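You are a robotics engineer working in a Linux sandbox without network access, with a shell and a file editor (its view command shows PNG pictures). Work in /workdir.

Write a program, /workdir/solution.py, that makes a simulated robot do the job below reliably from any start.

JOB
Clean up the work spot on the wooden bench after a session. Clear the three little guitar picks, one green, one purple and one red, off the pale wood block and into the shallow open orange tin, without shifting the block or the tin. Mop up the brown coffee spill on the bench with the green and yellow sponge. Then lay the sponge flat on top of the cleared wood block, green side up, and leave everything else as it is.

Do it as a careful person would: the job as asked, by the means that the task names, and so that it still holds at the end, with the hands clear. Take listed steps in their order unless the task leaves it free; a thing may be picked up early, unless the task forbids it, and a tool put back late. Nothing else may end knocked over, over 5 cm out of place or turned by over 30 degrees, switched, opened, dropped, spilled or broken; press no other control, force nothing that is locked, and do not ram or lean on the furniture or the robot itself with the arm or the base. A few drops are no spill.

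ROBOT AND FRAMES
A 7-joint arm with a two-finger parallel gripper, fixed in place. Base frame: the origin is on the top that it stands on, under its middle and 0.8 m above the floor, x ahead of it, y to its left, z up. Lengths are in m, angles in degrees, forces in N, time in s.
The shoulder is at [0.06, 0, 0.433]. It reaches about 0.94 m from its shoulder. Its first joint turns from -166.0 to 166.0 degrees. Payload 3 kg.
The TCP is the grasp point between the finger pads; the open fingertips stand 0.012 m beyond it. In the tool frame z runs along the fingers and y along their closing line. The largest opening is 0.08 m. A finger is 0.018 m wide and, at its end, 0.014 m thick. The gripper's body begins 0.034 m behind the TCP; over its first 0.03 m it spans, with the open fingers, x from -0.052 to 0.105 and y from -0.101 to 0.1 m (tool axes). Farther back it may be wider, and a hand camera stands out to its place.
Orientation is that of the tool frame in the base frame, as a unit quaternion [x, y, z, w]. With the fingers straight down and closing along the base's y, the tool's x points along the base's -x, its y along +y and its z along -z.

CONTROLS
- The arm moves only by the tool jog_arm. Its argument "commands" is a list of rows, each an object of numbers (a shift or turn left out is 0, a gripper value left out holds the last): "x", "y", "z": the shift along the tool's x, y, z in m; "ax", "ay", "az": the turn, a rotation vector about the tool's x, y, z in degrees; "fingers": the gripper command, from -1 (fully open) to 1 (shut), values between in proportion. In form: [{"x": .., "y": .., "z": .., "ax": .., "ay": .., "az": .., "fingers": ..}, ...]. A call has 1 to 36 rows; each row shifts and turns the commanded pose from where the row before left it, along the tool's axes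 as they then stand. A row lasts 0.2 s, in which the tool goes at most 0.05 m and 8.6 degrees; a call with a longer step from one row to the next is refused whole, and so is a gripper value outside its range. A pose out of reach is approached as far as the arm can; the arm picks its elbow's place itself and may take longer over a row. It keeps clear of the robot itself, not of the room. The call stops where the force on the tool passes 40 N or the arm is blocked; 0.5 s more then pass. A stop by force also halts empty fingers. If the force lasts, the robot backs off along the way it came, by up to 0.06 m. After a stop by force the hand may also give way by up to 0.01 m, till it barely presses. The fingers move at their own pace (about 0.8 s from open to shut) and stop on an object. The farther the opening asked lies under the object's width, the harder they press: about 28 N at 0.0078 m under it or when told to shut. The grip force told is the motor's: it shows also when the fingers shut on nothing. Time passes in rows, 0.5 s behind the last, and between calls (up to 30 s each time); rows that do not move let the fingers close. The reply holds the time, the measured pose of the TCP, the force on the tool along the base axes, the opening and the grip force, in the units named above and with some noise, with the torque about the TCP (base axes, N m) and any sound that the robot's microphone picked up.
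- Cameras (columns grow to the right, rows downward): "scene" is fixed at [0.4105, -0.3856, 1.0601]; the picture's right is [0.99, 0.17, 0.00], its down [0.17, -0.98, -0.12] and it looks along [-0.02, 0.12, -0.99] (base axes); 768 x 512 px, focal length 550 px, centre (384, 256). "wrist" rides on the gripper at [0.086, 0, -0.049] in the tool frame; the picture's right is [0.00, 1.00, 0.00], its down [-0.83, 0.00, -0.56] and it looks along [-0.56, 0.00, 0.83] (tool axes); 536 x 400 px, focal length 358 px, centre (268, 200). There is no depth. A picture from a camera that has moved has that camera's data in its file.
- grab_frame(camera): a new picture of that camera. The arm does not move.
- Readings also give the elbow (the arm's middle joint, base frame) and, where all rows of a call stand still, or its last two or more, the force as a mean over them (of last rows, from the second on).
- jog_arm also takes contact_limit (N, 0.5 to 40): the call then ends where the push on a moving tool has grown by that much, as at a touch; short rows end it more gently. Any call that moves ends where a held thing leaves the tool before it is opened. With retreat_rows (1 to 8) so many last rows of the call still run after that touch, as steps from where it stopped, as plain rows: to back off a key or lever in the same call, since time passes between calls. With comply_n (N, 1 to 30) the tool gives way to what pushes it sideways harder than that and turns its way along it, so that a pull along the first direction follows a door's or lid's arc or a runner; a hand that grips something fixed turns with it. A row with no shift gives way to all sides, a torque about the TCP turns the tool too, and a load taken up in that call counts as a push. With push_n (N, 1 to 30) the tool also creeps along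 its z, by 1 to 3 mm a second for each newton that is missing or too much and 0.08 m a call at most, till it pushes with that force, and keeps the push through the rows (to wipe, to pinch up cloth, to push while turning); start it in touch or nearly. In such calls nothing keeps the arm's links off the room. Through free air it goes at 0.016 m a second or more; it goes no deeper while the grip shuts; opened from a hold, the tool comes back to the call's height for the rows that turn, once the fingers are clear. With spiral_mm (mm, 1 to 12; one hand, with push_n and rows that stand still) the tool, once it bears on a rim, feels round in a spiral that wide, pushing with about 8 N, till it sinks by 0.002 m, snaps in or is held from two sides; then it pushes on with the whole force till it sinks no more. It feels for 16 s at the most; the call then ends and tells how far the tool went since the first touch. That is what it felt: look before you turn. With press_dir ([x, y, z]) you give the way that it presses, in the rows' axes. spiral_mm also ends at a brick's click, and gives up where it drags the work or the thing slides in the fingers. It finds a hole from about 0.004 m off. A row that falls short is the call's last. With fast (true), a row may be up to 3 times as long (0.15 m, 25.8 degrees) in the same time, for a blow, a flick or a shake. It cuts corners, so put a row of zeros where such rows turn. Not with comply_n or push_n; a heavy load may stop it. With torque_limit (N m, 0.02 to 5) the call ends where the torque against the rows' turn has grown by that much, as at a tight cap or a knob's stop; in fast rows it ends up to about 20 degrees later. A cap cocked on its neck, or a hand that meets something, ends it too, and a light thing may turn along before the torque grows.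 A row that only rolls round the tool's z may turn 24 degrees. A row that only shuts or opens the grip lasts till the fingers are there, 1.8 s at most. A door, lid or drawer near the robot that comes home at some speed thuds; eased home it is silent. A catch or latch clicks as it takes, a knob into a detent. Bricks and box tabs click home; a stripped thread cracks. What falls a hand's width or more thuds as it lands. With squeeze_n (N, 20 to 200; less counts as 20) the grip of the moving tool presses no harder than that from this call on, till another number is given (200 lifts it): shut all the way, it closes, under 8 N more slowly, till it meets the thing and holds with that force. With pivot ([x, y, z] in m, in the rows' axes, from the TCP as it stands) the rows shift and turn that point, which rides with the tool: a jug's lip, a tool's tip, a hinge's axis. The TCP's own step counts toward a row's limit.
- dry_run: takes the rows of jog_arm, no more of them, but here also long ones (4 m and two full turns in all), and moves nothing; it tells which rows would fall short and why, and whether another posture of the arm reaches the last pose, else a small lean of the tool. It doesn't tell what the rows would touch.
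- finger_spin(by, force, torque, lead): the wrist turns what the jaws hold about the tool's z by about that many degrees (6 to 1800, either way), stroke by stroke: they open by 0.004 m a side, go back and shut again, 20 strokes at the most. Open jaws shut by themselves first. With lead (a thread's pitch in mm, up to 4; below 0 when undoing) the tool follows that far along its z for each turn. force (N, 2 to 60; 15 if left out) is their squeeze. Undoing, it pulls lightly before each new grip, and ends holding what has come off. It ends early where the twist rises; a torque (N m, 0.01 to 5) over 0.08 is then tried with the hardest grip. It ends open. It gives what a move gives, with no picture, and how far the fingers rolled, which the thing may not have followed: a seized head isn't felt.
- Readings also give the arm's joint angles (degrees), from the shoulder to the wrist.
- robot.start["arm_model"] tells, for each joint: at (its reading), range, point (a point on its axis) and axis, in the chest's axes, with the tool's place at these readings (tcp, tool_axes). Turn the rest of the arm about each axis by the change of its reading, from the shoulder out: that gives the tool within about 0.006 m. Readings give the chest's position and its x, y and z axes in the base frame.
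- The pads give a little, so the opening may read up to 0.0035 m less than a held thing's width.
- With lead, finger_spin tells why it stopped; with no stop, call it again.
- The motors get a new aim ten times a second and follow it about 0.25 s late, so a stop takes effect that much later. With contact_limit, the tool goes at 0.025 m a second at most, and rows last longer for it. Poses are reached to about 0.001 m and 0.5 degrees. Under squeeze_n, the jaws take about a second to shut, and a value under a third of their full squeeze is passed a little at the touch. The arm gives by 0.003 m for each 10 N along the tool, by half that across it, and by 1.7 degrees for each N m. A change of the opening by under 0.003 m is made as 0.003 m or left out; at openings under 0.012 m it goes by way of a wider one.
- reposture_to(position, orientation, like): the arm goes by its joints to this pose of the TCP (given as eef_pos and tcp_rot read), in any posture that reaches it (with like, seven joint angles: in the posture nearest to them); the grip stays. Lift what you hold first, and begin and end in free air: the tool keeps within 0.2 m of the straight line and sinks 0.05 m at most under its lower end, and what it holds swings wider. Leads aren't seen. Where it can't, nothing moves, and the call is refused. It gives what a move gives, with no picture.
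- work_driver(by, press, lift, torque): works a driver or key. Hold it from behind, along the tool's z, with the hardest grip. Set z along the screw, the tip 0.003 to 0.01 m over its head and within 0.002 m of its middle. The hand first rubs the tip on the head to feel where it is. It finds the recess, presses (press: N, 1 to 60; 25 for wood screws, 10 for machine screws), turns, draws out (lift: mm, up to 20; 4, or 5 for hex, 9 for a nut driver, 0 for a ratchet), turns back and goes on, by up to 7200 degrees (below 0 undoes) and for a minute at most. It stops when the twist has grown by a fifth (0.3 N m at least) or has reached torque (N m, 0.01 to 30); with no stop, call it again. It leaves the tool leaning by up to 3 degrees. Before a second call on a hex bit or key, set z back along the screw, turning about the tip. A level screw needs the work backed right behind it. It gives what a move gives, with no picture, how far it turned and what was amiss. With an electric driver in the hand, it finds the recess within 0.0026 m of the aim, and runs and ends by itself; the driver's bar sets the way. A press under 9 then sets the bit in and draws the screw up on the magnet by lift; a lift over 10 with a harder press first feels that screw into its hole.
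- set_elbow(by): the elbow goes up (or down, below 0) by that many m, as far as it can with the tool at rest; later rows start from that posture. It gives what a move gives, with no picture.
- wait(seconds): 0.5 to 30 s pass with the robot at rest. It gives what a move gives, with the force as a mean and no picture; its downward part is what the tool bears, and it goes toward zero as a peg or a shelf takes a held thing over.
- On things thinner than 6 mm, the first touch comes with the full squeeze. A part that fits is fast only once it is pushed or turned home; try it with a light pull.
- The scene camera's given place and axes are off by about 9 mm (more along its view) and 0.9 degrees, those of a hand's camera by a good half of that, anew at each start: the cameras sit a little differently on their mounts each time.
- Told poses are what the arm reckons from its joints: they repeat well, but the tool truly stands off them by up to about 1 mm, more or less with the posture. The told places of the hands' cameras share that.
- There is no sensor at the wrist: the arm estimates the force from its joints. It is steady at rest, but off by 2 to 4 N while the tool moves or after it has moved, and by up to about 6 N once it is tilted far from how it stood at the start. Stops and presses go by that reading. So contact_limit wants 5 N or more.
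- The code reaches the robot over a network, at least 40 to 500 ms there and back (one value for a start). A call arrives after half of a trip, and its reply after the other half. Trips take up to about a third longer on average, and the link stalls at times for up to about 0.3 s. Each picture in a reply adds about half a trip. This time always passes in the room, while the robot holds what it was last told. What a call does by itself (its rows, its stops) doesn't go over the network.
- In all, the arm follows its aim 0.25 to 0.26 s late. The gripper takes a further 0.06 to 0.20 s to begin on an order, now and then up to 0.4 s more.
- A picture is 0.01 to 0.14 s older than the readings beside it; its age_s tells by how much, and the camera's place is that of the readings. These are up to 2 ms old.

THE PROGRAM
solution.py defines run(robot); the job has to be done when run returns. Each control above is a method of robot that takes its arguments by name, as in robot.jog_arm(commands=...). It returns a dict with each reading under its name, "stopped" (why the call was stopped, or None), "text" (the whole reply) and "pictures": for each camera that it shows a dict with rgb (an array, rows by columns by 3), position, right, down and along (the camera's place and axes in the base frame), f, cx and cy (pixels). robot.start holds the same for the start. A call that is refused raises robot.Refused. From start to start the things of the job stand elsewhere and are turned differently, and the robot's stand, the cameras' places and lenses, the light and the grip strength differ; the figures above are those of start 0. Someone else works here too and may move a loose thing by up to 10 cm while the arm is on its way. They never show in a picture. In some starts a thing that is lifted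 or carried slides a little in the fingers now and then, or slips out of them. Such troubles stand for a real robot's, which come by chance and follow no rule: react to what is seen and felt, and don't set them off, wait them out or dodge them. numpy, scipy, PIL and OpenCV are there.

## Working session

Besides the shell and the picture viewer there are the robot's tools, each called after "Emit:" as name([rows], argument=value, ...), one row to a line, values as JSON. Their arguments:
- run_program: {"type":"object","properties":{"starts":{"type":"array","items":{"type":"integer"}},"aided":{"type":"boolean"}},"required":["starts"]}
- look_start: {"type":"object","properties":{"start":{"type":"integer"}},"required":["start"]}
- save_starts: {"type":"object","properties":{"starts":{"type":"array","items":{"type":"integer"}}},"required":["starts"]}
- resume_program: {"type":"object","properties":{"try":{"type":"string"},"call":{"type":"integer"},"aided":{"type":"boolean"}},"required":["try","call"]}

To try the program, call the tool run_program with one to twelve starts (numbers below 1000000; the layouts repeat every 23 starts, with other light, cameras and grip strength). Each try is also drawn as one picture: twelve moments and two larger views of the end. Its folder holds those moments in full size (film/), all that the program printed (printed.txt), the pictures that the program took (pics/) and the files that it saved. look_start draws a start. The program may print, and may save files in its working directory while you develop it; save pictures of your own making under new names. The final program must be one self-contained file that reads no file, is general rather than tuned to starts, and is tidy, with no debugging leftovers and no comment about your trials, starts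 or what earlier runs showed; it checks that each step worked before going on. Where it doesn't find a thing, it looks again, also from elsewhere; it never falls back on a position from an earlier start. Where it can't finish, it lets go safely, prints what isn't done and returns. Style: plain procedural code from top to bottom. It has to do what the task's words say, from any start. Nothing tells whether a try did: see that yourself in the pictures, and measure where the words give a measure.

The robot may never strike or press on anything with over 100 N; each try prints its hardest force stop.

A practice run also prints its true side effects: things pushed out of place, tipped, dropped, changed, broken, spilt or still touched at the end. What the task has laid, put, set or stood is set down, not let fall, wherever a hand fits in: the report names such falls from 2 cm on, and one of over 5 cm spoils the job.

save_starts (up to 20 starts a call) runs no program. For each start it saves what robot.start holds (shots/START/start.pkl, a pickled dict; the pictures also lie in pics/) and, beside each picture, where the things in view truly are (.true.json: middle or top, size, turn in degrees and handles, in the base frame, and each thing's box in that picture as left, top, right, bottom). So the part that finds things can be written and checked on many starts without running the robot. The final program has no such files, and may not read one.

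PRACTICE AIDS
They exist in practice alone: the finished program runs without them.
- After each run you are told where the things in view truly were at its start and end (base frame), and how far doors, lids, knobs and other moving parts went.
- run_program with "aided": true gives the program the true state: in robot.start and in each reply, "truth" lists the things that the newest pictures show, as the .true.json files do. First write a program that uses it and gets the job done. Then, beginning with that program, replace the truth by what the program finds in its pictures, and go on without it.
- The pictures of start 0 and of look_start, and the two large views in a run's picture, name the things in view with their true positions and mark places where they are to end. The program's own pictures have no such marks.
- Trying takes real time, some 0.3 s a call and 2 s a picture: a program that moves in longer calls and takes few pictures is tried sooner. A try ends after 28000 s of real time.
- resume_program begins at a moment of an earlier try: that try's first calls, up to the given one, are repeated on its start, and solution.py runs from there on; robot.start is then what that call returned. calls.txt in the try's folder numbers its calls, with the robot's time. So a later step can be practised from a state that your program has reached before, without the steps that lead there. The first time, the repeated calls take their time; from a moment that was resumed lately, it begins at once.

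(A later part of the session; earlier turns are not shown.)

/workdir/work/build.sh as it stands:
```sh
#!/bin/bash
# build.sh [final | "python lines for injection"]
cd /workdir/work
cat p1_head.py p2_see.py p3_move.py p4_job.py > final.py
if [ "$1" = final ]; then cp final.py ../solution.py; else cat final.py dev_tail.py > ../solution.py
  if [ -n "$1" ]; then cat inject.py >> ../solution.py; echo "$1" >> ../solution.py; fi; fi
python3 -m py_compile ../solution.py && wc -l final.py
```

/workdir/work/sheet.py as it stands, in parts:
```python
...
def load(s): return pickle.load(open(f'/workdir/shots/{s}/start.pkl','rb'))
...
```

Emit:
run_program(starts=[112,113,65,108,115,116,118,107,109,111], aided=true)

```text
start 112: the program ran to its end; ended at 843 s after 611 calls; force stops 4, the hardest at 40 N; side effects: none; picture: runs/023_start112/film.png
truly, at the start (base frame, m): guitar pick middle [0.395, 0.124, 0.046], turned -94.0 degrees; orange pick tin middle [0.262, 0.267, 0.01], turned -159.0 degrees; guitar pick middle [0.443, 0.128, 0.046], turned 0.0 degrees; guitar pick middle [0.504, 0.141, 0.046], turned 151.0 degrees; sponge middle [0.417, -0.052, 0.016]; wood block middle [0.443, 0.13, 0.023], turned 0.0 degrees; backup drive copy key middle [0.415, 0.332, 0.053], slid to -0.0 (shut 0.0, open 0.002); mug middle [0.19, 0.45, 0.048], turned 40.0 degrees; backup drive erase key middle [0.485, 0.332, 0.053], slid to -0.0 (shut 0.0, open 0.002); backup drive middle [0.45, 0.39, 0.025], turned 0.0 degrees; rechargeable cell middle [0.206, 0.161, 0.006], turned 0.0 degrees; rechargeable cell middle [0.17, 0.161, 0.006], turned 0.0 degrees; rechargeable cell middle [0.134, 0.161, 0.006], turned 0.0 degrees; cell charger refresh key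 middle [0.01, 0.366, 0.033], slid to -0.0 (shut 0.0, open 0.002); backup drive cord middle [0.492, 0.573, 0.034]; cell charger middle [-0.03, 0.41, 0.015], turned 0.0 degrees
truly, at the end (base frame, m): guitar pick middle [0.416, 0.129, 0.046], turned -88.0 degrees; guitar pick middle [0.451, 0.12, 0.046], turned -6.0 degrees; guitar pick middle [0.51, 0.13, 0.046], turned 146.0 degrees; sponge middle [0.417, -0.052, 0.016]; wood block middle [0.454, 0.12, 0.023], turned -1.0 degrees; egg shaker middle [0.633, 0.15, 0.02], turned 30.0 degrees; metronome release switch middle [0.723, 0.229, 0.036], turned to -7.0 degrees (shut -7.0, open 7.0); metronome pendulum middle [0.723, 0.26, 0.047], turned to -0.0 degrees (shut -32.0, open 32.0); metronome middle [0.723, 0.293, 0.11], turned 0.0 degrees; backup drive middle [0.45, 0.39, 0.025], turned 0.0 degrees
truly, parts that move: backup drive copy key slides from 0 (shut) to 2 (open) mm: -0 at the start, -0 to -0 on the way, -0 at the end; backup drive erase key slides from 0 (shut) to 2 (open) mm: -0 at the start, -0 to -0 on the way, -0 at the end; cell charger refresh key slides from 0 (shut) to 2 (open) mm: -0 at the start, -0 to -0 on the way, -0 at the end; metronome release switch turns from -7 (shut) to 7 (open) degrees: -7 at the start, -7 to -7 on the way, -7 at the end; metronome pendulum turns from -32 (shut) to 32 (open) degrees: -0 at the start, -0 to -0 on the way, -0 at the end

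start 113: the program ran to its end; ended at 761 s after 614 calls; force stops 1, the hardest at 40 N; side effects: none; picture: runs/023_start113/film.png
truly, at the start (base frame, m): guitar pick middle [0.41, 0.115, 0.046], turned 86.0 degrees; orange pick tin middle [0.415, 0.234, 0.01], turned -59.0 degrees; guitar pick middle [0.458, 0.128, 0.046], turned 0.0 degrees; guitar pick middle [0.491, 0.126, 0.046], turned 130.0 degrees; sponge middle [0.705, -0.085, 0.016]; wood block middle [0.458, 0.13, 0.023], turned 0.0 degrees; backup drive copy key middle [0.415, 0.332, 0.053], slid to -0.0 (shut 0.0, open 0.002); backup drive erase key middle [0.485, 0.332, 0.053], slid to -0.0 (shut 0.0, open 0.002); backup drive middle [0.45, 0.39, 0.025], turned 0.0 degrees; rechargeable cell middle [0.221, 0.161, 0.006], turned 0.0 degrees; mug middle [0.19, 0.45, 0.048], turned 40.0 degrees; rechargeable cell middle [0.185, 0.161, 0.006], turned 0.0 degrees; metronome tempo weight middle [0.738, 0.255, 0.14], slid to 0.04 (shut 0.0, open 0.075); egg shaker middle [0.648, 0.15, 0.02], turned 30.0 degrees; rechargeable cell middle [0.149, 0.161, 0.006], turned 0.0 degrees; backup drive cord middle [0.492, 0.573, 0.034]
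truly, at the end (base frame, m): guitar pick middle [0.421, 0.111, 0.046], turned 102.0 degrees; orange pick tin middle [0.415, 0.234, 0.01], turned -59.0 degrees; guitar pick middle [0.462, 0.139, 0.046], turned 24.0 degrees; guitar pick middle [0.507, 0.118, 0.046], turned 130.0 degrees; sponge middle [0.705, -0.085, 0.016]; wood block middle [0.476, 0.128, 0.023], turned 2.0 degrees; backup drive erase key middle [0.485, 0.332, 0.053], slid to -0.0 (shut 0.0, open 0.002); egg shaker middle [0.648, 0.15, 0.02], turned 30.0 degrees; backup drive middle [0.45, 0.39, 0.025], turned 0.0 degrees; rechargeable cell middle [0.221, 0.161, 0.006], turned 0.0 degrees; rechargeable cell middle [0.185, 0.161, 0.006], turned 0.0 degrees; metronome release switch middle [0.738, 0.229, 0.036], turned to -7.0 degrees (shut -7.0, open 7.0); metronome tempo weight middle [0.738, 0.255, 0.14], slid to 0.04 (shut 0.0, open 0.075); metronome pendulum middle [0.738, 0.26, 0.047], turned to -0.0 degrees (shut -32.0, open 32.0); metronome middle [0.738, 0.293, 0.11], turned 0.0 degrees; rechargeable cell middle [0.149, 0.161, 0.006], turned 0.0 degrees
truly, parts that move: backup drive copy key slides from 0 (shut) to 2 (open) mm: -0 at the start, -0 to -0 on the way, -0 at the end; backup drive erase key slides from 0 (shut) to 2 (open) mm: -0 at the start, -0 to -0 on the way, -0 at the end; metronome tempo weight slides from 0 (shut) to 75 (open) mm: 40 at the start, 40 to 40 on the way, 40 at the end; metronome release switch turns from -7 (shut) to 7 (open) degrees: -7 at the start, -7 to -7 on the way, -7 at the end; metronome pendulum turns from -32 (shut) to 32 (open) degrees: -0 at the start, -0 to -0 on the way, -0 at the end

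start 65: the program ran to its end; ended at 762 s after 619 calls; force stops 6, the hardest at 40 N; side effects: none; picture: runs/023_start65/film.png
truly, at the start (base frame, m): guitar pick middle [0.39, 0.123, 0.046], turned -107.0 degrees; orange pick tin middle [0.282, 0.124, 0.01], turned 175.0 degrees; guitar pick middle [0.43, 0.128, 0.046], turned 0.0 degrees; guitar pick middle [0.461, 0.118, 0.046], turned 173.0 degrees; sponge middle [0.712, 0.015, 0.016]; wood block middle [0.43, 0.13, 0.023], turned 0.0 degrees
truly, at the end (base frame, m): guitar pick middle [0.426, 0.111, 0.046], turned -88.0 degrees; orange pick tin middle [0.282, 0.124, 0.01], turned 175.0 degrees; guitar pick middle [0.458, 0.142, 0.046], turned -5.0 degrees; guitar pick middle [0.438, 0.07, 0.001], turned -48.0 degrees; sponge middle [0.712, 0.015, 0.016]; wood block middle [0.449, 0.126, 0.023], turned 0.0 degrees; egg shaker middle [0.62, 0.15, 0.02], turned 30.0 degrees; backup drive erase key middle [0.485, 0.332, 0.053], slid to -0.0 (shut 0.0, open 0.002); backup drive copy key middle [0.415, 0.332, 0.053], slid to -0.0 (shut 0.0, open 0.002); backup drive middle [0.45, 0.39, 0.025], turned 0.0 degrees; metronome release switch middle [0.71, 0.229, 0.036], turned to -7.0 degrees (shut -7.0, open 7.0); metronome tempo weight middle [0.71, 0.255, 0.14], slid to 0.04 (shut 0.0, open 0.075); rechargeable cell middle [0.193, 0.161, 0.006], turned 0.0 degrees; metronome pendulum middle [0.71, 0.26, 0.047], turned to -0.0 degrees (shut -32.0, open 32.0); metronome middle [0.71, 0.293, 0.11], turned 0.0 degrees; rechargeable cell middle [0.157, 0.161, 0.006], turned 0.0 degrees
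truly, parts that move: metronome tempo weight slides from 0 (shut) to 75 (open) mm: 40 at the start, 40 to 40 on the way, 40 at the end; backup drive copy key slides from 0 (shut) to 2 (open) mm: -0 at the start, -0 to -0 on the way, -0 at the end; backup drive erase key slides from 0 (shut) to 2 (open) mm: -0 at the start, -0 to -0 on the way, -0 at the end; metronome release switch turns from -7 (shut) to 7 (open) degrees: -7 at the start, -7 to -7 on the way, -7 at the end; metronome pendulum turns from -32 (shut) to 32 (open) degrees: -0 at the start, -0 to -0 on the way, -0 at the end; metronome winding key turns from 0 (shut) to 360 (open) degrees: 0 at the start, 0 to 0 on the way, 0 at the end

start 108: the program ran to its end; ended at 864 s after 620 calls; force stops 2, the hardest at 40 N; side effects: none; picture: runs/023_start108/film.png
truly, at the start (base frame, m): guitar pick middle [0.386, -0.205, 0.046], turned -45.0 degrees; orange pick tin middle [0.366, -0.088, 0.01], turned -36.0 degrees; guitar pick middle [0.422, -0.24, 0.046], turned -45.0 degrees; guitar pick middle [0.44, -0.269, 0.046], turned 35.0 degrees; sponge middle [0.51, -0.623, 0.016]; wood block middle [0.423, -0.239, 0.023], turned -45.0 degrees; backup drive copy key middle [0.528, -0.058, 0.053], slid to -0.0 (shut 0.0, open 0.002); backup drive erase key middle [0.578, -0.108, 0.053], slid to -0.0 (shut 0.0, open 0.002); backup drive middle [0.594, -0.042, 0.025], turned -45.0 degrees; backup drive plug middle [0.812, 0.077, 0.15], turned -45.0 degrees; mug middle [0.452, 0.184, 0.048], turned -5.0 degrees; backup drive cord middle [0.753, 0.057, 0.034]; rechargeable cell middle [0.277, -0.05, 0.006], turned -45.0 degrees; rechargeable cell middle [0.251, -0.024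, 0.006], turned -45.0 degrees; metronome tempo weight middle [0.709, -0.349, 0.14], slid to 0.04 (shut 0.0, open 0.075); rechargeable cell middle [0.226, 0.001, 0.006], turned -45.0 degrees
truly, at the end (base frame, m): guitar pick middle [0.35, -0.157, 0.015], turned 48.0 degrees; orange pick tin middle [0.366, -0.088, 0.01], turned -36.0 degrees; guitar pick middle [0.402, -0.22, 0.046], turned -108.0 degrees; guitar pick middle [0.437, -0.259, 0.046], turned 42.0 degrees; sponge middle [0.51, -0.623, 0.016]; wood block middle [0.425, -0.242, 0.023], turned -46.0 degrees; egg shaker middle [0.571, -0.359, 0.02], turned -15.0 degrees; rechargeable cell middle [0.277, -0.05, 0.006], turned -45.0 degrees; backup drive middle [0.594, -0.042, 0.025], turned -45.0 degrees; metronome release switch middle [0.691, -0.366, 0.036], turned to -7.0 degrees (shut -7.0, open 7.0); metronome tempo weight middle [0.709, -0.349, 0.14], slid to 0.04 (shut 0.0, open 0.075); metronome pendulum middle [0.713, -0.345, 0.047], turned to -0.0 degrees (shut -32.0, open 32.0); rechargeable cell middle [0.251, -0.024, 0.006], turned -45.0 degrees; metronome middle [0.736, -0.322, 0.11], turned -45.0 degrees; rechargeable cell middle [0.226, 0.001, 0.006], turned -45.0 degrees; rechargeable cell middle [0.2, 0.027, 0.006], turned -45.0 degrees
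truly, parts that move: backup drive copy key slides from 0 (shut) to 2 (open) mm: -0 at the start, -0 to -0 on the way, -0 at the end; backup drive erase key slides from 0 (shut) to 2 (open) mm: -0 at the start, -0 to -0 on the way, -0 at the end; metronome tempo weight slides from 0 (shut) to 75 (open) mm: 40 at the start, 40 to 40 on the way, 40 at the end; metronome release switch turns from -7 (shut) to 7 (open) degrees: -7 at the start, -7 to -7 on the way, -7 at the end; metronome pendulum turns from -32 (shut) to 32 (open) degrees: -0 at the start, -0 to -0 on the way, -0 at the end; cell tester test key slides from 0 (shut) to 2 (open) mm: -0 at the start, -0 to -0 on the way, -0 at the end

start 115: the program ran to its end; ended at 805 s after 612 calls; force stops 2, the hardest at 40 N; side effects: none; picture: runs/023_start115/film.png
truly, at the start (base frame, m): guitar pick middle [0.433, -0.195, 0.046], turned -140.0 degrees; orange pick tin middle [0.309, -0.17, 0.01], turned 140.0 degrees; guitar pick middle [0.463, -0.244, 0.046], turned -45.0 degrees; guitar pick middle [0.499, -0.279, 0.046], turned -45.0 degrees; sponge middle [0.66, -0.528, 0.016]; wood block middle [0.465, -0.243, 0.023], turned -45.0 degrees; egg shaker middle [0.613, -0.363, 0.02], turned -15.0 degrees; rechargeable cell middle [0.319, -0.053, 0.006], turned -45.0 degrees; backup drive copy key middle [0.599, -0.129, 0.053], slid to -0.0 (shut 0.0, open 0.002); backup drive erase key middle [0.648, -0.179, 0.053], slid to -0.0 (shut 0.0, open 0.002); metronome tempo weight middle [0.751, -0.352, 0.14], slid to 0.04 (shut 0.0, open 0.075); rechargeable cell middle [0.293, -0.028, 0.006], turned -45.0 degrees
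truly, at the end (base frame, m): guitar pick middle [0.461, -0.254, 0.046], turned 83.0 degrees; orange pick tin middle [0.309, -0.17, 0.01], turned 140.0 degrees; guitar pick middle [0.531, -0.149, 0.001], turned -39.0 degrees; guitar pick middle [0.504, -0.274, 0.046], turned -68.0 degrees; sponge middle [0.66, -0.528, 0.016]; wood block middle [0.467, -0.238, 0.023], turned -45.0 degrees; egg shaker middle [0.613, -0.363, 0.02], turned -15.0 degrees; backup drive erase key middle [0.648, -0.179, 0.053], slid to -0.0 (shut 0.0, open 0.002); backup drive copy key middle [0.599, -0.129, 0.053], slid to -0.0 (shut 0.0, open 0.002); backup drive middle [0.665, -0.113, 0.025], turned -45.0 degrees; metronome release switch middle [0.733, -0.37, 0.036], turned to -7.0 degrees (shut -7.0, open 7.0); metronome tempo weight middle [0.751, -0.352, 0.14], slid to 0.04 (shut 0.0, open 0.075); metronome pendulum middle [0.754, -0.349, 0.047], turned to -0.0 degrees (shut -32.0, open 32.0); metronome middle [0.777, -0.326, 0.11], turned -45.0 degrees; rechargeable cell middle [0.319, -0.053, 0.006], turned -45.0 degrees; rechargeable cell middle [0.293, -0.028, 0.006], turned -45.0 degrees
truly, parts that move: backup drive copy key slides from 0 (shut) to 2 (open) mm: -0 at the start, -0 to -0 on the way, -0 at the end; backup drive erase key slides from 0 (shut) to 2 (open) mm: -0 at the start, -0 to -0 on the way, -0 at the end; metronome tempo weight slides from 0 (shut) to 75 (open) mm: 40 at the start, 40 to 40 on the way, 40 at the end; metronome release switch turns from -7 (shut) to 7 (open) degrees: -7 at the start, -7 to -7 on the way, -7 at the end; metronome pendulum turns from -32 (shut) to 32 (open) degrees: -0 at the start, -0 to -0 on the way, -0 at the end; cell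 tester test key slides from 0 (shut) to 2 (open) mm: -0 at the start, -0 to -0 on the way, -0 at the end; cell charger refresh key slides from 0 (shut) to 2 (open) mm: -0 at the start, -0 to -0 on the way, -0 at the end

start 116: the program ran to its end; ended at 772 s after 625 calls; force stops 1, the hardest at 40 N; side effects: none; picture: runs/023_start116/film.png
truly, at the start (base frame, m): guitar pick middle [0.387, 0.117, 0.046], turned -139.0 degrees; orange pick tin middle [0.3, 0.278, 0.01], turned 113.0 degrees; guitar pick middle [0.444, 0.128, 0.046], turned 0.0 degrees; guitar pick middle [0.488, 0.14, 0.046], turned -168.0 degrees; sponge middle [0.725, 0.025, 0.016]; wood block middle [0.444, 0.13, 0.023], turned 0.0 degrees; egg shaker middle [0.634, 0.15, 0.02], turned 30.0 degrees; metronome tempo weight middle [0.724, 0.255, 0.14], slid to 0.04 (shut 0.0, open 0.075)
truly, at the end (base frame, m): guitar pick middle [0.404, 0.131, 0.046], turned -136.0 degrees; orange pick tin middle [0.3, 0.278, 0.01], turned 113.0 degrees; guitar pick middle [0.453, 0.131, 0.046], turned 22.0 degrees; guitar pick middle [0.493, 0.146, 0.046], turned 156.0 degrees; sponge middle [0.725, 0.025, 0.016]; wood block middle [0.464, 0.148, 0.023], turned 1.0 degrees; egg shaker middle [0.634, 0.15, 0.02], turned 30.0 degrees; backup drive erase key middle [0.485, 0.332, 0.053], slid to -0.0 (shut 0.0, open 0.002); backup drive copy key middle [0.415, 0.332, 0.053], slid to -0.0 (shut 0.0, open 0.002); rechargeable cell middle [0.207, 0.161, 0.006], turned 0.0 degrees; backup drive middle [0.45, 0.39, 0.025], turned 0.0 degrees; metronome release switch middle [0.724, 0.229, 0.036], turned to -7.0 degrees (shut -7.0, open 7.0); rechargeable cell middle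 [0.171, 0.161, 0.006], turned 0.0 degrees; metronome tempo weight middle [0.724, 0.255, 0.14], slid to 0.04 (shut 0.0, open 0.075); metronome pendulum middle [0.724, 0.26, 0.047], turned to -0.0 degrees (shut -32.0, open 32.0); metronome middle [0.724, 0.293, 0.11], turned 0.0 degrees
truly, parts that move: metronome tempo weight slides from 0 (shut) to 75 (open) mm: 40 at the start, 40 to 40 on the way, 40 at the end; backup drive erase key slides from 0 (shut) to 2 (open) mm: -0 at the start, -0 to -0 on the way, -0 at the end; backup drive copy key slides from 0 (shut) to 2 (open) mm: -0 at the start, -0 to -0 on the way, -0 at the end; metronome release switch turns from -7 (shut) to 7 (open) degrees: -7 at the start, -7 to -7 on the way, -7 at the end; metronome pendulum turns from -32 (shut) to 32 (open) degrees: -0 at the start, -0 to -0 on the way, -0 at the end

start 118: the program ran to its end; ended at 900 s after 629 calls; force stops 1, the hardest at 40 N; side effects: none; picture: runs/023_start118/film.png
truly, at the start (base frame, m): guitar pick middle [0.266, 0.447, 0.046], turned 45.0 degrees; orange pick tin middle [0.18, 0.27, 0.01], turned -123.0 degrees; guitar pick middle [0.301, 0.482, 0.046], turned 45.0 degrees; guitar pick middle [0.314, 0.513, 0.046], turned -170.0 degrees; sponge middle [0.489, 0.517, 0.016]; wood block middle [0.3, 0.484, 0.023], turned 45.0 degrees; backup drive copy key middle [0.13, 0.599, 0.053], slid to -0.0 (shut 0.0, open 0.002); backup drive erase key middle [0.179, 0.648, 0.053], slid to -0.0 (shut 0.0, open 0.002); backup drive middle [0.113, 0.665, 0.025], turned 45.0 degrees; rechargeable cell middle [0.111, 0.338, 0.006], turned 45.0 degrees; rechargeable cell middle [0.085, 0.312, 0.006], turned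 45.0 degrees; rechargeable cell middle [0.06, 0.287, 0.006], turned 45.0 degrees; rechargeable cell middle [0.034, 0.261, 0.006], turned 45.0 degrees; cell tester test key middle [-0.037, 0.223, 0.031], slid to -0.0 (shut 0.0, open 0.002); cell tester middle [-0.061, 0.222, 0.014], turned 45.0 degrees; cell charger refresh key middle [-0.181, 0.337, 0.033], slid to -0.0 (shut 0.0, open 0.002)
truly, at the end (base frame, m): guitar pick middle [0.221, 0.502, 0.001], turned 32.0 degrees; orange pick tin middle [0.18, 0.27, 0.01], turned -123.0 degrees; guitar pick middle [0.308, 0.489, 0.046], turned 80.0 degrees; guitar pick middle [0.312, 0.527, 0.046], turned -174.0 degrees; sponge middle [0.489, 0.517, 0.016]; wood block middle [0.303, 0.495, 0.023], turned 45.0 degrees; backup drive erase key middle [0.179, 0.648, 0.053], slid to -0.0 (shut 0.0, open 0.002); rechargeable cell middle [0.111, 0.338, 0.006], turned 45.0 degrees; backup drive middle [0.113, 0.665, 0.025], turned 45.0 degrees; rechargeable cell middle [0.085, 0.312, 0.006], turned 45.0 degrees; egg shaker middle [0.42, 0.632, 0.02], turned 75.0 degrees; rechargeable cell middle [0.06, 0.287, 0.006], turned 45.0 degrees; rechargeable cell middle [0.034, 0.261, 0.006], turned 45.0 degrees; metronome release switch middle [0.428, 0.752, 0.036], turned to -7.0 degrees (shut -7.0, open 7.0); metronome pendulum middle [0.406, 0.774, 0.047], turned to -0.0 degrees (shut -32.0, open 32.0); metronome middle [0.383, 0.796, 0.11], turned 45.0 degrees
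truly, parts that move: backup drive copy key slides from 0 (shut) to 2 (open) mm: -0 at the start, -0 to -0 on the way, -0 at the end; backup drive erase key slides from 0 (shut) to 2 (open) mm: -0 at the start, -0 to -0 on the way, -0 at the end; cell tester test key slides from 0 (shut) to 2 (open) mm: -0 at the start, -0 to -0 on the way, -0 at the end; cell charger refresh key slides from 0 (shut) to 2 (open) mm: -0 at the start, -0 to -0 on the way, -0 at the end; metronome release switch turns from -7 (shut) to 7 (open) degrees: -7 at the start, -7 to -7 on the way, -7 at the end; metronome pendulum turns from -32 (shut) to 32 (open) degrees: -0 at the start, -0 to -0 on the way, -0 at the end

start 107: the program ran to its end; ended at 1004 s after 619 calls; force stops 2, the hardest at 40 N; side effects: none; picture: runs/023_start107/film.png
truly, at the start (base frame, m): guitar pick middle [0.668, 0.203, 0.046], turned -104.0 degrees; orange pick tin middle [0.433, 0.098, 0.01], turned 153.0 degrees; guitar pick middle [0.7, 0.191, 0.046], turned 0.0 degrees; guitar pick middle [0.762, 0.197, 0.046], turned 51.0 degrees; sponge middle [0.862, 0.058, 0.016]; wood block middle [0.7, 0.193, 0.023], turned 0.0 degrees; cell tester test key middle [0.278, 0.247, 0.031], slid to -0.0 (shut 0.0, open 0.002); rechargeable cell middle [0.391, 0.223, 0.006], turned 0.0 degrees; rechargeable cell middle [0.355, 0.223, 0.006], turned 0.0 degrees; rechargeable cell middle [0.427, 0.223, 0.006], turned 0.0 degrees; mug middle [0.49, 0.45, 0.048], turned 40.0 degrees; cell tester middle [0.26, 0.263, 0.014], turned 0.0 degrees; rechargeable cell middle [0.463, 0.223, 0.006], turned 0.0 degrees; cell charger middle [0.27, 0.41, 0.015], turned 0.0 degrees; steel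 bookend middle [0.369, 0.54, 0.541], turned 0.0 degrees; CD case middle [0.422, 0.535, 0.543], turned 0.0 degrees
truly, at the end (base frame, m): guitar pick middle [0.696, 0.198, 0.046], turned -106.0 degrees; orange pick tin middle [0.433, 0.098, 0.01], turned 153.0 degrees; guitar pick middle [0.733, 0.196, 0.046], turned 77.0 degrees; guitar pick middle [0.769, 0.204, 0.046], turned 46.0 degrees; sponge middle [0.862, 0.058, 0.016]; wood block middle [0.703, 0.2, 0.023], turned 0.0 degrees; backup drive erase key middle [0.785, 0.332, 0.053], slid to -0.0 (shut 0.0, open 0.002); backup drive middle [0.75, 0.39, 0.025], turned 0.0 degrees; rechargeable cell middle [0.463, 0.223, 0.006], turned 0.0 degrees; metronome release switch middle [0.98, 0.292, 0.036], turned to -7.0 degrees (shut -7.0, open 7.0); metronome tempo weight middle [0.98, 0.318, 0.14], slid to 0.04 (shut 0.0, open 0.075); metronome pendulum middle [0.98, 0.323, 0.047], turned to -0.0 degrees (shut -32.0, open 32.0); metronome middle [0.98, 0.356, 0.11], turned 0.0 degrees; mug middle [0.49, 0.45, 0.048], turned 40.0 degrees; backup drive cord middle [0.792, 0.573, 0.034]; cell charger refresh key middle [0.31, 0.366, 0.033], slid to -0.0 (shut 0.0, open 0.002)
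truly, parts that move: cell tester test key slides from 0 (shut) to 2 (open) mm: -0 at the start, -0 to -0 on the way, -0 at the end; backup drive copy key slides from 0 (shut) to 2 (open) mm: -0 at the start, -0 to -0 on the way, -0 at the end; backup drive erase key slides from 0 (shut) to 2 (open) mm: -0 at the start, -0 to -0 on the way, -0 at the end; metronome tempo weight slides from 0 (shut) to 75 (open) mm: 40 at the start, 40 to 40 on the way, 40 at the end; metronome release switch turns from -7 (shut) to 7 (open) degrees: -7 at the start, -7 to -7 on the way, -7 at the end; metronome pendulum turns from -32 (shut) to 32 (open) degrees: -0 at the start, -0 to -0 on the way, -0 at the end; cell charger refresh key slides from 0 (shut) to 2 (open) mm: -0 at the start, -0 to -0 on the way, -0 at the end

start 109: the program ran to its end; ended at 942 s after 690 calls; force stops 2, the hardest at 40 N; side effects: none; picture: runs/023_start109/film.png
truly, at the start (base frame, m): guitar pick middle [0.382, -0.141, 0.046], turned -173.0 degrees; orange pick tin middle [0.634, 0.005, 0.01], turned -144.0 degrees; guitar pick middle [0.343, -0.128, 0.046], turned 180.0 degrees; guitar pick middle [0.313, -0.116, 0.046], turned 7.0 degrees; sponge middle [0.272, 0.069, 0.016]; wood block middle [0.343, -0.13, 0.023], turned 180.0 degrees; backup drive erase key middle [0.215, -0.332, 0.053], slid to -0.0 (shut 0.0, open 0.002); rechargeable cell middle [0.58, -0.161, 0.006], turned 180.0 degrees; mug middle [0.51, -0.45, 0.048], turned -140.0 degrees; backup drive middle [0.25, -0.39, 0.025], turned 180.0 degrees; rechargeable cell middle [0.616, -0.161, 0.006], turned 180.0 degrees; rechargeable cell middle [0.652, -0.161, 0.006], turned 180.0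 degrees; egg shaker middle [0.153, -0.15, 0.02], turned -150.0 degrees; rechargeable cell middle [0.688, -0.161, 0.006], turned 180.0 degrees; cell charger refresh key middle [0.69, -0.366, 0.033], slid to -0.0 (shut 0.0, open 0.002); metronome middle [0.063, -0.293, 0.11], turned 180.0 degrees
truly, at the end (base frame, m): guitar pick middle [0.391, -0.147, 0.046], turned -174.0 degrees; orange pick tin middle [0.634, 0.005, 0.01], turned -144.0 degrees; guitar pick middle [0.345, -0.134, 0.046], turned -175.0 degrees; guitar pick middle [0.3, -0.016, 0.001], turned -141.0 degrees; sponge middle [0.272, 0.069, 0.016]; wood block middle [0.353, -0.129, 0.023], turned 180.0 degrees; egg shaker middle [0.153, -0.15, 0.02], turned -150.0 degrees; backup drive copy key middle [0.285, -0.332, 0.053], slid to -0.0 (shut 0.0, open 0.002); backup drive erase key middle [0.215, -0.332, 0.053], slid to -0.0 (shut 0.0, open 0.002); rechargeable cell middle [0.58, -0.161, 0.006], turned 180.0 degrees; backup drive middle [0.25, -0.39, 0.025], turned 180.0 degrees; rechargeable cell middle [0.616, -0.161, 0.006], turned 180.0 degrees; metronome tempo weight middle [0.063, -0.255, 0.14], slid to 0.04 (shut 0.0, open 0.075); metronome middle [0.063, -0.293, 0.11], turned 180.0 degrees; rechargeable cell middle [0.652, -0.161, 0.006], turned 180.0 degrees; mug middle [0.51, -0.45, 0.048], turned -140.0 degrees
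truly, parts that move: backup drive erase key slides from 0 (shut) to 2 (open) mm: -0 at the start, -0 to -0 on the way, -0 at the end; cell charger refresh key slides from 0 (shut) to 2 (open) mm: -0 at the start, -0 to -0 on the way, -0 at the end; metronome tempo weight slides from 0 (shut) to 75 (open) mm: 40 at the start, 40 to 40 on the way, 40 at the end; metronome pendulum turns from -32 (shut) to 32 (open) degrees: -0 at the start, -0 to -0 on the way, -0 at the end; backup drive copy key slides from 0 (shut) to 2 (open) mm: -0 at the start, -0 to -0 on the way, -0 at the end; metronome release switch turns from -7 (shut) to 7 (open) degrees: -7 at the start, -7 to -7 on the way, -7 at the end; cell tester test key slides from 0 (shut) to 2 (open) mm: -0 at the start, -0 to -0 on the way, -0 at the end

start 111: the program ran to its end; ended at 732 s after 611 calls; force stops 5, the hardest at 40 N; side effects: none; picture: runs/023_start111/film.png
truly, at the start (base frame, m): guitar pick middle [0.39, 0.123, 0.046], turned -107.0 degrees; orange pick tin middle [0.282, 0.124, 0.01], turned 175.0 degrees; guitar pick middle [0.43, 0.128, 0.046], turned 0.0 degrees; guitar pick middle [0.461, 0.118, 0.046], turned 173.0 degrees; sponge middle [0.712, 0.015, 0.016]; wood block middle [0.43, 0.13, 0.023], turned 0.0 degrees; backup drive erase key middle [0.485, 0.332, 0.053], slid to -0.0 (shut 0.0, open 0.002); backup drive copy key middle [0.415, 0.332, 0.053], slid to -0.0 (shut 0.0, open 0.002); metronome tempo weight middle [0.71, 0.255, 0.14], slid to 0.04 (shut 0.0, open 0.075); backup drive middle [0.45, 0.39, 0.025], turned 0.0 degrees; metronome middle [0.71, 0.293, 0.11], turned 0.0 degrees; egg shaker middle [0.62, 0.15, 0.02],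 turned 30.0 degrees; metronome pendulum middle [0.71, 0.26, 0.047], turned to -0.0 degrees (shut -32.0, open 32.0); metronome release switch middle [0.71, 0.229, 0.036], turned to -7.0 degrees (shut -7.0, open 7.0); backup drive cord middle [0.492, 0.573, 0.034]; rechargeable cell middle [0.193, 0.16, 0.006], turned 0.0 degrees
truly, at the end (base frame, m): guitar pick middle [0.414, 0.121, 0.046], turned -82.0 degrees; orange pick tin middle [0.282, 0.124, 0.01], turned 175.0 degrees; guitar pick middle [0.457, 0.124, 0.047], turned 80.0 degrees; guitar pick middle [0.456, 0.124, 0.046], turned 157.0 degrees; sponge middle [0.712, 0.015, 0.016]; wood block middle [0.435, 0.135, 0.023], turned 0.0 degrees; egg shaker middle [0.62, 0.15, 0.02], turned 30.0 degrees; backup drive erase key middle [0.485, 0.332, 0.053], slid to -0.0 (shut 0.0, open 0.002); backup drive copy key middle [0.415, 0.332, 0.053], slid to -0.0 (shut 0.0, open 0.002); backup drive middle [0.45, 0.39, 0.025], turned 0.0 degrees; metronome release switch middle [0.71, 0.229, 0.036], turned to -7.0 degrees (shut -7.0, open 7.0); metronome middle [0.71, 0.293, 0.11], turned 0.0 degrees; mug middle [0.19, 0.45, 0.048], turned 40.0 degrees
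truly, parts that move: backup drive erase key slides from 0 (shut) to 2 (open) mm: -0 at the start, -0 to -0 on the way, -0 at the end; backup drive copy key slides from 0 (shut) to 2 (open) mm: -0 at the start, -0 to -0 on the way, -0 at the end; metronome tempo weight slides from 0 (shut) to 75 (open) mm: 40 at the start, 40 to 40 on the way, 40 at the end; metronome pendulum turns from -32 (shut) to 32 (open) degrees: -0 at the start, -0 to -0 on the way, -0 at the end; metronome release switch turns from -7 (shut) to 7 (open) degrees: -7 at the start, -7 to -7 on the way, -7 at the end; cell charger refresh key slides from 0 (shut) to 2 (open) mm: -0 at the start, -0 to -0 on the way, -0 at the end
```

```bash
cd /workdir/work; ./build.sh; cat > t_exp.py <<'E'
import glob,ast,sys,numpy as np
R=[]
for f in sorted(glob.glob('../runs/%s*/exp.txt'%sys.argv[1])):
    for l in open(f): R.append(dict(ast.literal_eval(l),s=f.split('start')[1][:3]))
key=sys.argv[2] if len(sys.argv)>2 else 'lift'
for v in sorted({r[key] for r in R}):
    Q=[r for r in R if r[key]==v]; d=np.array([r['drag'] for r in Q if r['drag']])
    print(v,'n',len(Q),'fail',sum(r['g2']<2 for r in Q),'stop',sum(r['stop'] for r in Q),'rose',sum(r['z1']-r['z0']>.8 for r in Q),'drag rms',np.sqrt((d**2).mean(0)).round(2),'>2.5:',(np.linalg.norm(d,axis=1)>2.5).sum(),'max',np.abs(d).max())
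    for r in Q:
        if r['g2']<2: print('    ',r['s'],*[r[k] for k in ('z0','z1','roll','g','op','stop','drag','w')])
E
python3 t_exp.py 023
```

```text
1559 final.py
-0.7 n 180 fail 14 stop 16 rose 4 drag rms [0.36 1.52] >2.5: 22 max 4.1
     107 56.9 57.5 0.11 0.1 0.026 True [1.0, -0.1] 24.4
     109 57.4 58.9 0.0 0.0 0.0289 True [0.2, -1.0] 24.4
     111 58.7 58.7 0.05 0.2 0.0209 False [0.0, 0.0] 24.4
     111 57.2 57.2 0.02 0.5 0.0281 True [0.0, 0.0] 24.4
     111 57.4 57.5 0.0 0.1 0.0266 True [0.0, 0.0] 24.4
     112 57.2 57.4 -0.03 0.0 0.0267 True [0.0, 0.0] 24.4
     115 57.4 58.9 0.0 0.0 0.0272 True [0.0, 0.0] 24.6
     115 57.0 58.6 -0.02 0.0 0.0285 True [0.0, 0.0] 24.4
     115 57.3 57.3 0.0 18.5 0.0234 False [0.0, 0.0] 24.4
     118 57.0 57.0 0.0 0.1 0.0207 False [0.0, 0.0] 24.4
     118 57.2 57.1 0.05 7.1 0.0238 True [0.0, 0.0] 24.5
     65/ 57.2 58.5 -0.09 0.9 0.0211 False [-0.4, 4.1] 24.4
     65/ 57.4 57.4 0.07 0.0 0.0277 True [0.0, 0.0] 24.6
     65/ 57.0 56.9 0.16 0.6 0.0215 False [-0.1, -2.0] 24.4
0.0 n 180 fail 10 stop 5 rose 2 drag rms [0.33 0.74] >2.5: 0 max 2.1
     108 57.5 57.4 0.3 0.0 0.0258 False [0.3, -1.4] 29.5
     108 57.4 57.4 0.0 0.0 0.021 False [0.0, 0.0] 24.4
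     108 57.3 58.8 -0.03 0.1 0.0207 False [0.0, 0.0] 24.4
     115 57.3 57.3 0.06 0.1 0.0211 False [0.0, 0.0] 24.4
     115 57.1 57.1 -0.28 0.1 0.0214 False [-0.7, 1.2] 24.4
     116 56.7 56.7 0.0 0.3 0.0261 False [0.0, 1.0] 30.0
     116 56.7 56.7 0.03 8.6 0.0236 True [0.0, 0.0] 24.4
     65/ 57.2 58.6 -0.09 0.0 0.0289 True [0.0, 0.0] 24.6
     65/ 57.1 57.1 0.0 10.8 0.0295 True [0.0, 0.0] 30.0
     65/ 61.3 61.3 0.0 0.0 0.0262 False [0.0, 0.0] 30.0
0.3 n 180 fail 9 stop 5 rose 2 drag rms [0.32 0.71] >2.5: 0 max 2.2
     107 57.2 57.3 0.0 14.4 0.0291 False [-0.0, 1.0] 30.0
     111 57.2 57.4 -0.01 0.1 0.027 True [0.0, 0.0] 24.4
     111 57.3 57.3 0.0 0.1 0.0256 False [0.0, 0.0] 29.0
     112 56.9 58.5 0.0 0.1 0.0262 True [0.0, 0.0] 24.4
     115 57.3 57.8 0.38 0.1 0.0208 False [0.0, 0.0] 24.4
     118 57.2 57.2 -0.04 0.1 0.0261 False [0.0, 0.0] 30.0
     118 57.1 57.1 0.05 0.1 0.0211 False [0.0, 0.0] 24.5
     65/ 60.2 60.4 0.08 0.1 0.0215 False [0.0, 0.0] 24.6
     65/ 57.1 58.7 0.0 0.0 0.0247 True [0.0, 0.0] 24.4
```

Emit:
save_starts(starts=[1000,1001,1002,1003,1004,1005,1006,1007,1008,1009,1010,1011,1012,1013,1014,1015,1016,1017,1018,1019])

```text
shots/1000: start.pkl, pics/000_scene.true.json, pics/000_wrist.true.json
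shots/1001: start.pkl, pics/000_scene.true.json, pics/000_wrist.true.json
shots/1002: start.pkl, pics/000_scene.true.json, pics/000_wrist.true.json
shots/1003: start.pkl, pics/000_scene.true.json, pics/000_wrist.true.json
shots/1004: start.pkl, pics/000_scene.true.json, pics/000_wrist.true.json
shots/1005: start.pkl, pics/000_scene.true.json, pics/000_wrist.true.json
shots/1006: start.pkl, pics/000_scene.true.json, pics/000_wrist.true.json
shots/1007: start.pkl, pics/000_scene.true.json, pics/000_wrist.true.json
shots/1008: start.pkl, pics/000_scene.true.json, pics/000_wrist.true.json
shots/1009: start.pkl, pics/000_scene.true.json, pics/000_wrist.true.json
shots/1010: start.pkl, pics/000_scene.true.json, pics/000_wrist.true.json
shots/1011: start.pkl, pics/000_scene.true.json, pics/000_wrist.true.json
shots/1012: start.pkl, pics/000_scene.true.json, pics/000_wrist.true.json
shots/1013: start.pkl, pics/000_scene.true.json, pics/000_wrist.true.json
shots/1014: start.pkl, pics/000_scene.true.json, pics/000_wrist.true.json
shots/1015: start.pkl, pics/000_scene.true.json, pics/000_wrist.true.json
shots/1016: start.pkl, pics/000_scene.true.json, pics/000_wrist.true.json
shots/1017: start.pkl, pics/000_scene.true.json, pics/000_wrist.true.json
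shots/1018: start.pkl, pics/000_scene.true.json, pics/000_wrist.true.json
shots/1019: start.pkl, pics/000_scene.true.json, pics/000_wrist.true.json
```

```bash
cd /workdir/work; cat t_scene.py; ls ../shots/1000 ../shots/1000/pics; python3 -c "
import json;print(json.dumps(json.load(open('/workdir/shots/1000/pics/000_scene.true.json')))[:900])"
```

```text
import time,pickle
exec(open('p1_head.py').read()+open('p2_see.py').read())
from sheet import load,truth
from data6 import *
def err(T,n,o):
    t=[t for t in T if t['name']==n]
    if o is None: return 'NONE'+(' (in view)' if t else '')
    if not t: return '?'+str(o['xy'].round(2))
    t=t[0]
    if 'yaw' in t: y=t['yaw']+90
    else:
        C=np.array(t['corners'])[:,:2]; y=heading(max([C[1]-C[0],C[2]-C[1]],key=np.linalg.norm))
    return '%4.1f %3.0fdeg m%.1f z%.0f%s'%(1000*np.linalg.norm(o['xy']-t['centre'][:2]),wrap(o['yaw']-y,180),o['misfit'],o['z']*1000,' cut'*o['cut'])
def sp(v):
    s=see_spill(v); return s and '%.2f %.2f L%d t%s %s'%(*s['xy'],s['length']*1000,s['tint'].round(2),'cut'*s['cut'])
if __name__=='__main__':
  for s in range(40):
    v=make_view(load(s)['pictures']['scene']); T=truth(s)
    print(s,'| sp',err(T,'sponge',see_sponge(v)),'| tin',err(T,'orange pick tin',see_tin(v)),'| spill',sp(v))
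../shots/1000:
pics
start.pkl

../shots/1000/pics:
000_scene.json
000_scene.png
000_scene.true.json
000_wrist.json
000_wrist.png
000_wrist.true.json
{"time_s": 0.0, "things": [{"name": "guitar pick", "centre": [0.136, 0.351, 0.046], "size": [0.026, 0.03, 0.002], "yaw": -9.0, "tilt": 0, "foot_top_z": [0.045, 0.047], "box": [338, 202, 358, 223]}, {"name": "orange pick tin", "centre": [0.245, 0.286, 0.01], "size": [0.078, 0.095, 0.02], "yaw": 175.0, "tilt": 0, "foot_top_z": [0.0, 0.02], "box": [343, 261, 429, 349]}, {"name": "guitar pick", "centre": [0.184, 0.382, 0.046], "size": [0.026, 0.03, 0.002], "yaw": 45.0, "tilt": 0, "foot_top_z": [0.045, 0.047], "box": [378, 204, 397, 226]}, {"name": "guitar pick", "centre": [0.223, 0.396, 0.046], "size": [0.026, 0.03, 0.002], "yaw": 131.0, "tilt": 0, "foot_top_z": [0.045, 0.047], "box": [408, 214, 430, 232]}, {"name": "sponge", "centre": [0.442, 0.49, 0.016], "corners": [[0.389, 0.481, 0.003], [0.43, 0.437, 0.003], [0.495, 0.498, 0.017], [0.454, 0.542, 0.003]], "top_z": 0.032, "box": [552, 232
```

Emit:
save_starts(starts=[1020,1021,1022,1023,1024,1025,1026,1027,1028,1029,1030,1031,1032,1033,1034,1035,1036,1037,1038,1039])

```text
shots/1020: start.pkl, pics/000_scene.true.json, pics/000_wrist.true.json
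shots/1021: start.pkl, pics/000_scene.true.json, pics/000_wrist.true.json
shots/1022: start.pkl, pics/000_scene.true.json, pics/000_wrist.true.json
shots/1023: start.pkl, pics/000_scene.true.json, pics/000_wrist.true.json
shots/1024: start.pkl, pics/000_scene.true.json, pics/000_wrist.true.json
shots/1025: start.pkl, pics/000_scene.true.json, pics/000_wrist.true.json
shots/1026: start.pkl, pics/000_scene.true.json, pics/000_wrist.true.json
shots/1027: start.pkl, pics/000_scene.true.json, pics/000_wrist.true.json
shots/1028: start.pkl, pics/000_scene.true.json, pics/000_wrist.true.json
shots/1029: start.pkl, pics/000_scene.true.json, pics/000_wrist.true.json
shots/1030: start.pkl, pics/000_scene.true.json, pics/000_wrist.true.json
shots/1031: start.pkl, pics/000_scene.true.json, pics/000_wrist.true.json
shots/1032: start.pkl, pics/000_scene.true.json, pics/000_wrist.true.json
shots/1033: start.pkl, pics/000_scene.true.json, pics/000_wrist.true.json
shots/1034: start.pkl, pics/000_scene.true.json, pics/000_wrist.true.json
shots/1035: start.pkl, pics/000_scene.true.json, pics/000_wrist.true.json
shots/1036: start.pkl, pics/000_scene.true.json, pics/000_wrist.true.json
shots/1037: start.pkl, pics/000_scene.true.json, pics/000_wrist.true.json
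shots/1038: start.pkl, pics/000_scene.true.json, pics/000_wrist.true.json
shots/1039: start.pkl, pics/000_scene.true.json, pics/000_wrist.true.json
```

Emit:
save_starts(starts=[1040,1041,1042,1043,1044,1045,1046,1047,1048,1049,1050,1051,1052,1053,1054,1055,1056,1057,1058,1059])

```text
shots/1040: start.pkl, pics/000_scene.true.json, pics/000_wrist.true.json
shots/1041: start.pkl, pics/000_scene.true.json, pics/000_wrist.true.json
shots/1042: start.pkl, pics/000_scene.true.json, pics/000_wrist.true.json
shots/1043: start.pkl, pics/000_scene.true.json, pics/000_wrist.true.json
shots/1044: start.pkl, pics/000_scene.true.json, pics/000_wrist.true.json
shots/1045: start.pkl, pics/000_scene.true.json, pics/000_wrist.true.json
shots/1046: start.pkl, pics/000_scene.true.json, pics/000_wrist.true.json
shots/1047: start.pkl, pics/000_scene.true.json, pics/000_wrist.true.json
shots/1048: start.pkl, pics/000_scene.true.json, pics/000_wrist.true.json
shots/1049: start.pkl, pics/000_scene.true.json, pics/000_wrist.true.json
shots/1050: start.pkl, pics/000_scene.true.json, pics/000_wrist.true.json
shots/1051: start.pkl, pics/000_scene.true.json, pics/000_wrist.true.json
shots/1052: start.pkl, pics/000_scene.true.json, pics/000_wrist.true.json
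shots/1053: start.pkl, pics/000_scene.true.json, pics/000_wrist.true.json
shots/1054: start.pkl, pics/000_scene.true.json, pics/000_wrist.true.json
shots/1055: start.pkl, pics/000_scene.true.json, pics/000_wrist.true.json
shots/1056: start.pkl, pics/000_scene.true.json, pics/000_wrist.true.json
shots/1057: start.pkl, pics/000_scene.true.json, pics/000_wrist.true.json
shots/1058: start.pkl, pics/000_scene.true.json, pics/000_wrist.true.json
shots/1059: start.pkl, pics/000_scene.true.json, pics/000_wrist.true.json
```

Emit:
save_starts(starts=[1060,1061,1062,1063,1064,1065,1066,1067,1068,1069,1070,1071,1072,1073,1074,1075,1076,1077,1078,1079])

```text
shots/1060: start.pkl, pics/000_scene.true.json, pics/000_wrist.true.json
shots/1061: start.pkl, pics/000_scene.true.json, pics/000_wrist.true.json
shots/1062: start.pkl, pics/000_scene.true.json, pics/000_wrist.true.json
shots/1063: start.pkl, pics/000_scene.true.json, pics/000_wrist.true.json
shots/1064: start.pkl, pics/000_scene.true.json, pics/000_wrist.true.json
shots/1065: start.pkl, pics/000_scene.true.json, pics/000_wrist.true.json
shots/1066: start.pkl, pics/000_scene.true.json, pics/000_wrist.true.json
shots/1067: start.pkl, pics/000_scene.true.json, pics/000_wrist.true.json
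shots/1068: start.pkl, pics/000_scene.true.json, pics/000_wrist.true.json
shots/1069: start.pkl, pics/000_scene.true.json, pics/000_wrist.true.json
shots/1070: start.pkl, pics/000_scene.true.json, pics/000_wrist.true.json
shots/1071: start.pkl, pics/000_scene.true.json, pics/000_wrist.true.json
shots/1072: start.pkl, pics/000_scene.true.json, pics/000_wrist.true.json
shots/1073: start.pkl, pics/000_scene.true.json, pics/000_wrist.true.json
shots/1074: start.pkl, pics/000_scene.true.json, pics/000_wrist.true.json
shots/1075: start.pkl, pics/000_scene.true.json, pics/000_wrist.true.json
shots/1076: start.pkl, pics/000_scene.true.json, pics/000_wrist.true.json
shots/1077: start.pkl, pics/000_scene.true.json, pics/000_wrist.true.json
shots/1078: start.pkl, pics/000_scene.true.json, pics/000_wrist.true.json
shots/1079: start.pkl, pics/000_scene.true.json, pics/000_wrist.true.json
```

Emit:
save_starts(starts=[1080,1081,1082,1083,1084,1085,1086,1087,1088,1089,1090,1091,1092,1093,1094,1095,1096,1097,1098,1099])

```text
shots/1080: start.pkl, pics/000_scene.true.json, pics/000_wrist.true.json
shots/1081: start.pkl, pics/000_scene.true.json, pics/000_wrist.true.json
shots/1082: start.pkl, pics/000_scene.true.json, pics/000_wrist.true.json
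shots/1083: start.pkl, pics/000_scene.true.json, pics/000_wrist.true.json
shots/1084: start.pkl, pics/000_scene.true.json, pics/000_wrist.true.json
shots/1085: start.pkl, pics/000_scene.true.json, pics/000_wrist.true.json
shots/1086: start.pkl, pics/000_scene.true.json, pics/000_wrist.true.json
shots/1087: start.pkl, pics/000_scene.true.json, pics/000_wrist.true.json
shots/1088: start.pkl, pics/000_scene.true.json, pics/000_wrist.true.json
shots/1089: start.pkl, pics/000_scene.true.json, pics/000_wrist.true.json
shots/1090: start.pkl, pics/000_scene.true.json, pics/000_wrist.true.json
shots/1091: start.pkl, pics/000_scene.true.json, pics/000_wrist.true.json
shots/1092: start.pkl, pics/000_scene.true.json, pics/000_wrist.true.json
shots/1093: start.pkl, pics/000_scene.true.json, pics/000_wrist.true.json
shots/1094: start.pkl, pics/000_scene.true.json, pics/000_wrist.true.json
shots/1095: start.pkl, pics/000_scene.true.json, pics/000_wrist.true.json
shots/1096: start.pkl, pics/000_scene.true.json, pics/000_wrist.true.json
shots/1097: start.pkl, pics/000_scene.true.json, pics/000_wrist.true.json
shots/1098: start.pkl, pics/000_scene.true.json, pics/000_wrist.true.json
shots/1099: start.pkl, pics/000_scene.true.json, pics/000_wrist.true.json
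```

Emit:
save_starts(starts=[1100,1101,1102,1103,1104,1105,1106,1107,1108,1109,1110,1111,1112,1113,1114,1115,1116,1117,1118,1119])

```text
shots/1100: start.pkl, pics/000_scene.true.json, pics/000_wrist.true.json
shots/1101: start.pkl, pics/000_scene.true.json, pics/000_wrist.true.json
shots/1102: start.pkl, pics/000_scene.true.json, pics/000_wrist.true.json
shots/1103: start.pkl, pics/000_scene.true.json, pics/000_wrist.true.json
shots/1104: start.pkl, pics/000_scene.true.json, pics/000_wrist.true.json
shots/1105: start.pkl, pics/000_scene.true.json, pics/000_wrist.true.json
shots/1106: start.pkl, pics/000_scene.true.json, pics/000_wrist.true.json
shots/1107: start.pkl, pics/000_scene.true.json, pics/000_wrist.true.json
shots/1108: start.pkl, pics/000_scene.true.json, pics/000_wrist.true.json
shots/1109: start.pkl, pics/000_scene.true.json, pics/000_wrist.true.json
shots/1110: start.pkl, pics/000_scene.true.json, pics/000_wrist.true.json
shots/1111: start.pkl, pics/000_scene.true.json, pics/000_wrist.true.json
shots/1112: start.pkl, pics/000_scene.true.json, pics/000_wrist.true.json
shots/1113: start.pkl, pics/000_scene.true.json, pics/000_wrist.true.json
shots/1114: start.pkl, pics/000_scene.true.json, pics/000_wrist.true.json
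shots/1115: start.pkl, pics/000_scene.true.json, pics/000_wrist.true.json
shots/1116: start.pkl, pics/000_scene.true.json, pics/000_wrist.true.json
shots/1117: start.pkl, pics/000_scene.true.json, pics/000_wrist.true.json
shots/1118: start.pkl, pics/000_scene.true.json, pics/000_wrist.true.json
shots/1119: start.pkl, pics/000_scene.true.json, pics/000_wrist.true.json
```

Emit:
save_starts(starts=[1120,1121,1122,1123,1124,1125,1126,1127,1128,1129,1130,1131,1132,1133,1134,1135,1136,1137,1138,1139])

```text
shots/1120: start.pkl, pics/000_scene.true.json, pics/000_wrist.true.json
shots/1121: start.pkl, pics/000_scene.true.json, pics/000_wrist.true.json
shots/1122: start.pkl, pics/000_scene.true.json, pics/000_wrist.true.json
shots/1123: start.pkl, pics/000_scene.true.json, pics/000_wrist.true.json
shots/1124: start.pkl, pics/000_scene.true.json, pics/000_wrist.true.json
shots/1125: start.pkl, pics/000_scene.true.json, pics/000_wrist.true.json
shots/1126: start.pkl, pics/000_scene.true.json, pics/000_wrist.true.json
shots/1127: start.pkl, pics/000_scene.true.json, pics/000_wrist.true.json
shots/1128: start.pkl, pics/000_scene.true.json, pics/000_wrist.true.json
shots/1129: start.pkl, pics/000_scene.true.json, pics/000_wrist.true.json
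shots/1130: start.pkl, pics/000_scene.true.json, pics/000_wrist.true.json
shots/1131: start.pkl, pics/000_scene.true.json, pics/000_wrist.true.json
shots/1132: start.pkl, pics/000_scene.true.json, pics/000_wrist.true.json
shots/1133: start.pkl, pics/000_scene.true.json, pics/000_wrist.true.json
shots/1134: start.pkl, pics/000_scene.true.json, pics/000_wrist.true.json
shots/1135: start.pkl, pics/000_scene.true.json, pics/000_wrist.true.json
shots/1136: start.pkl, pics/000_scene.true.json, pics/000_wrist.true.json
shots/1137: start.pkl, pics/000_scene.true.json, pics/000_wrist.true.json
shots/1138: start.pkl, pics/000_scene.true.json, pics/000_wrist.true.json
shots/1139: start.pkl, pics/000_scene.true.json, pics/000_wrist.true.json
```

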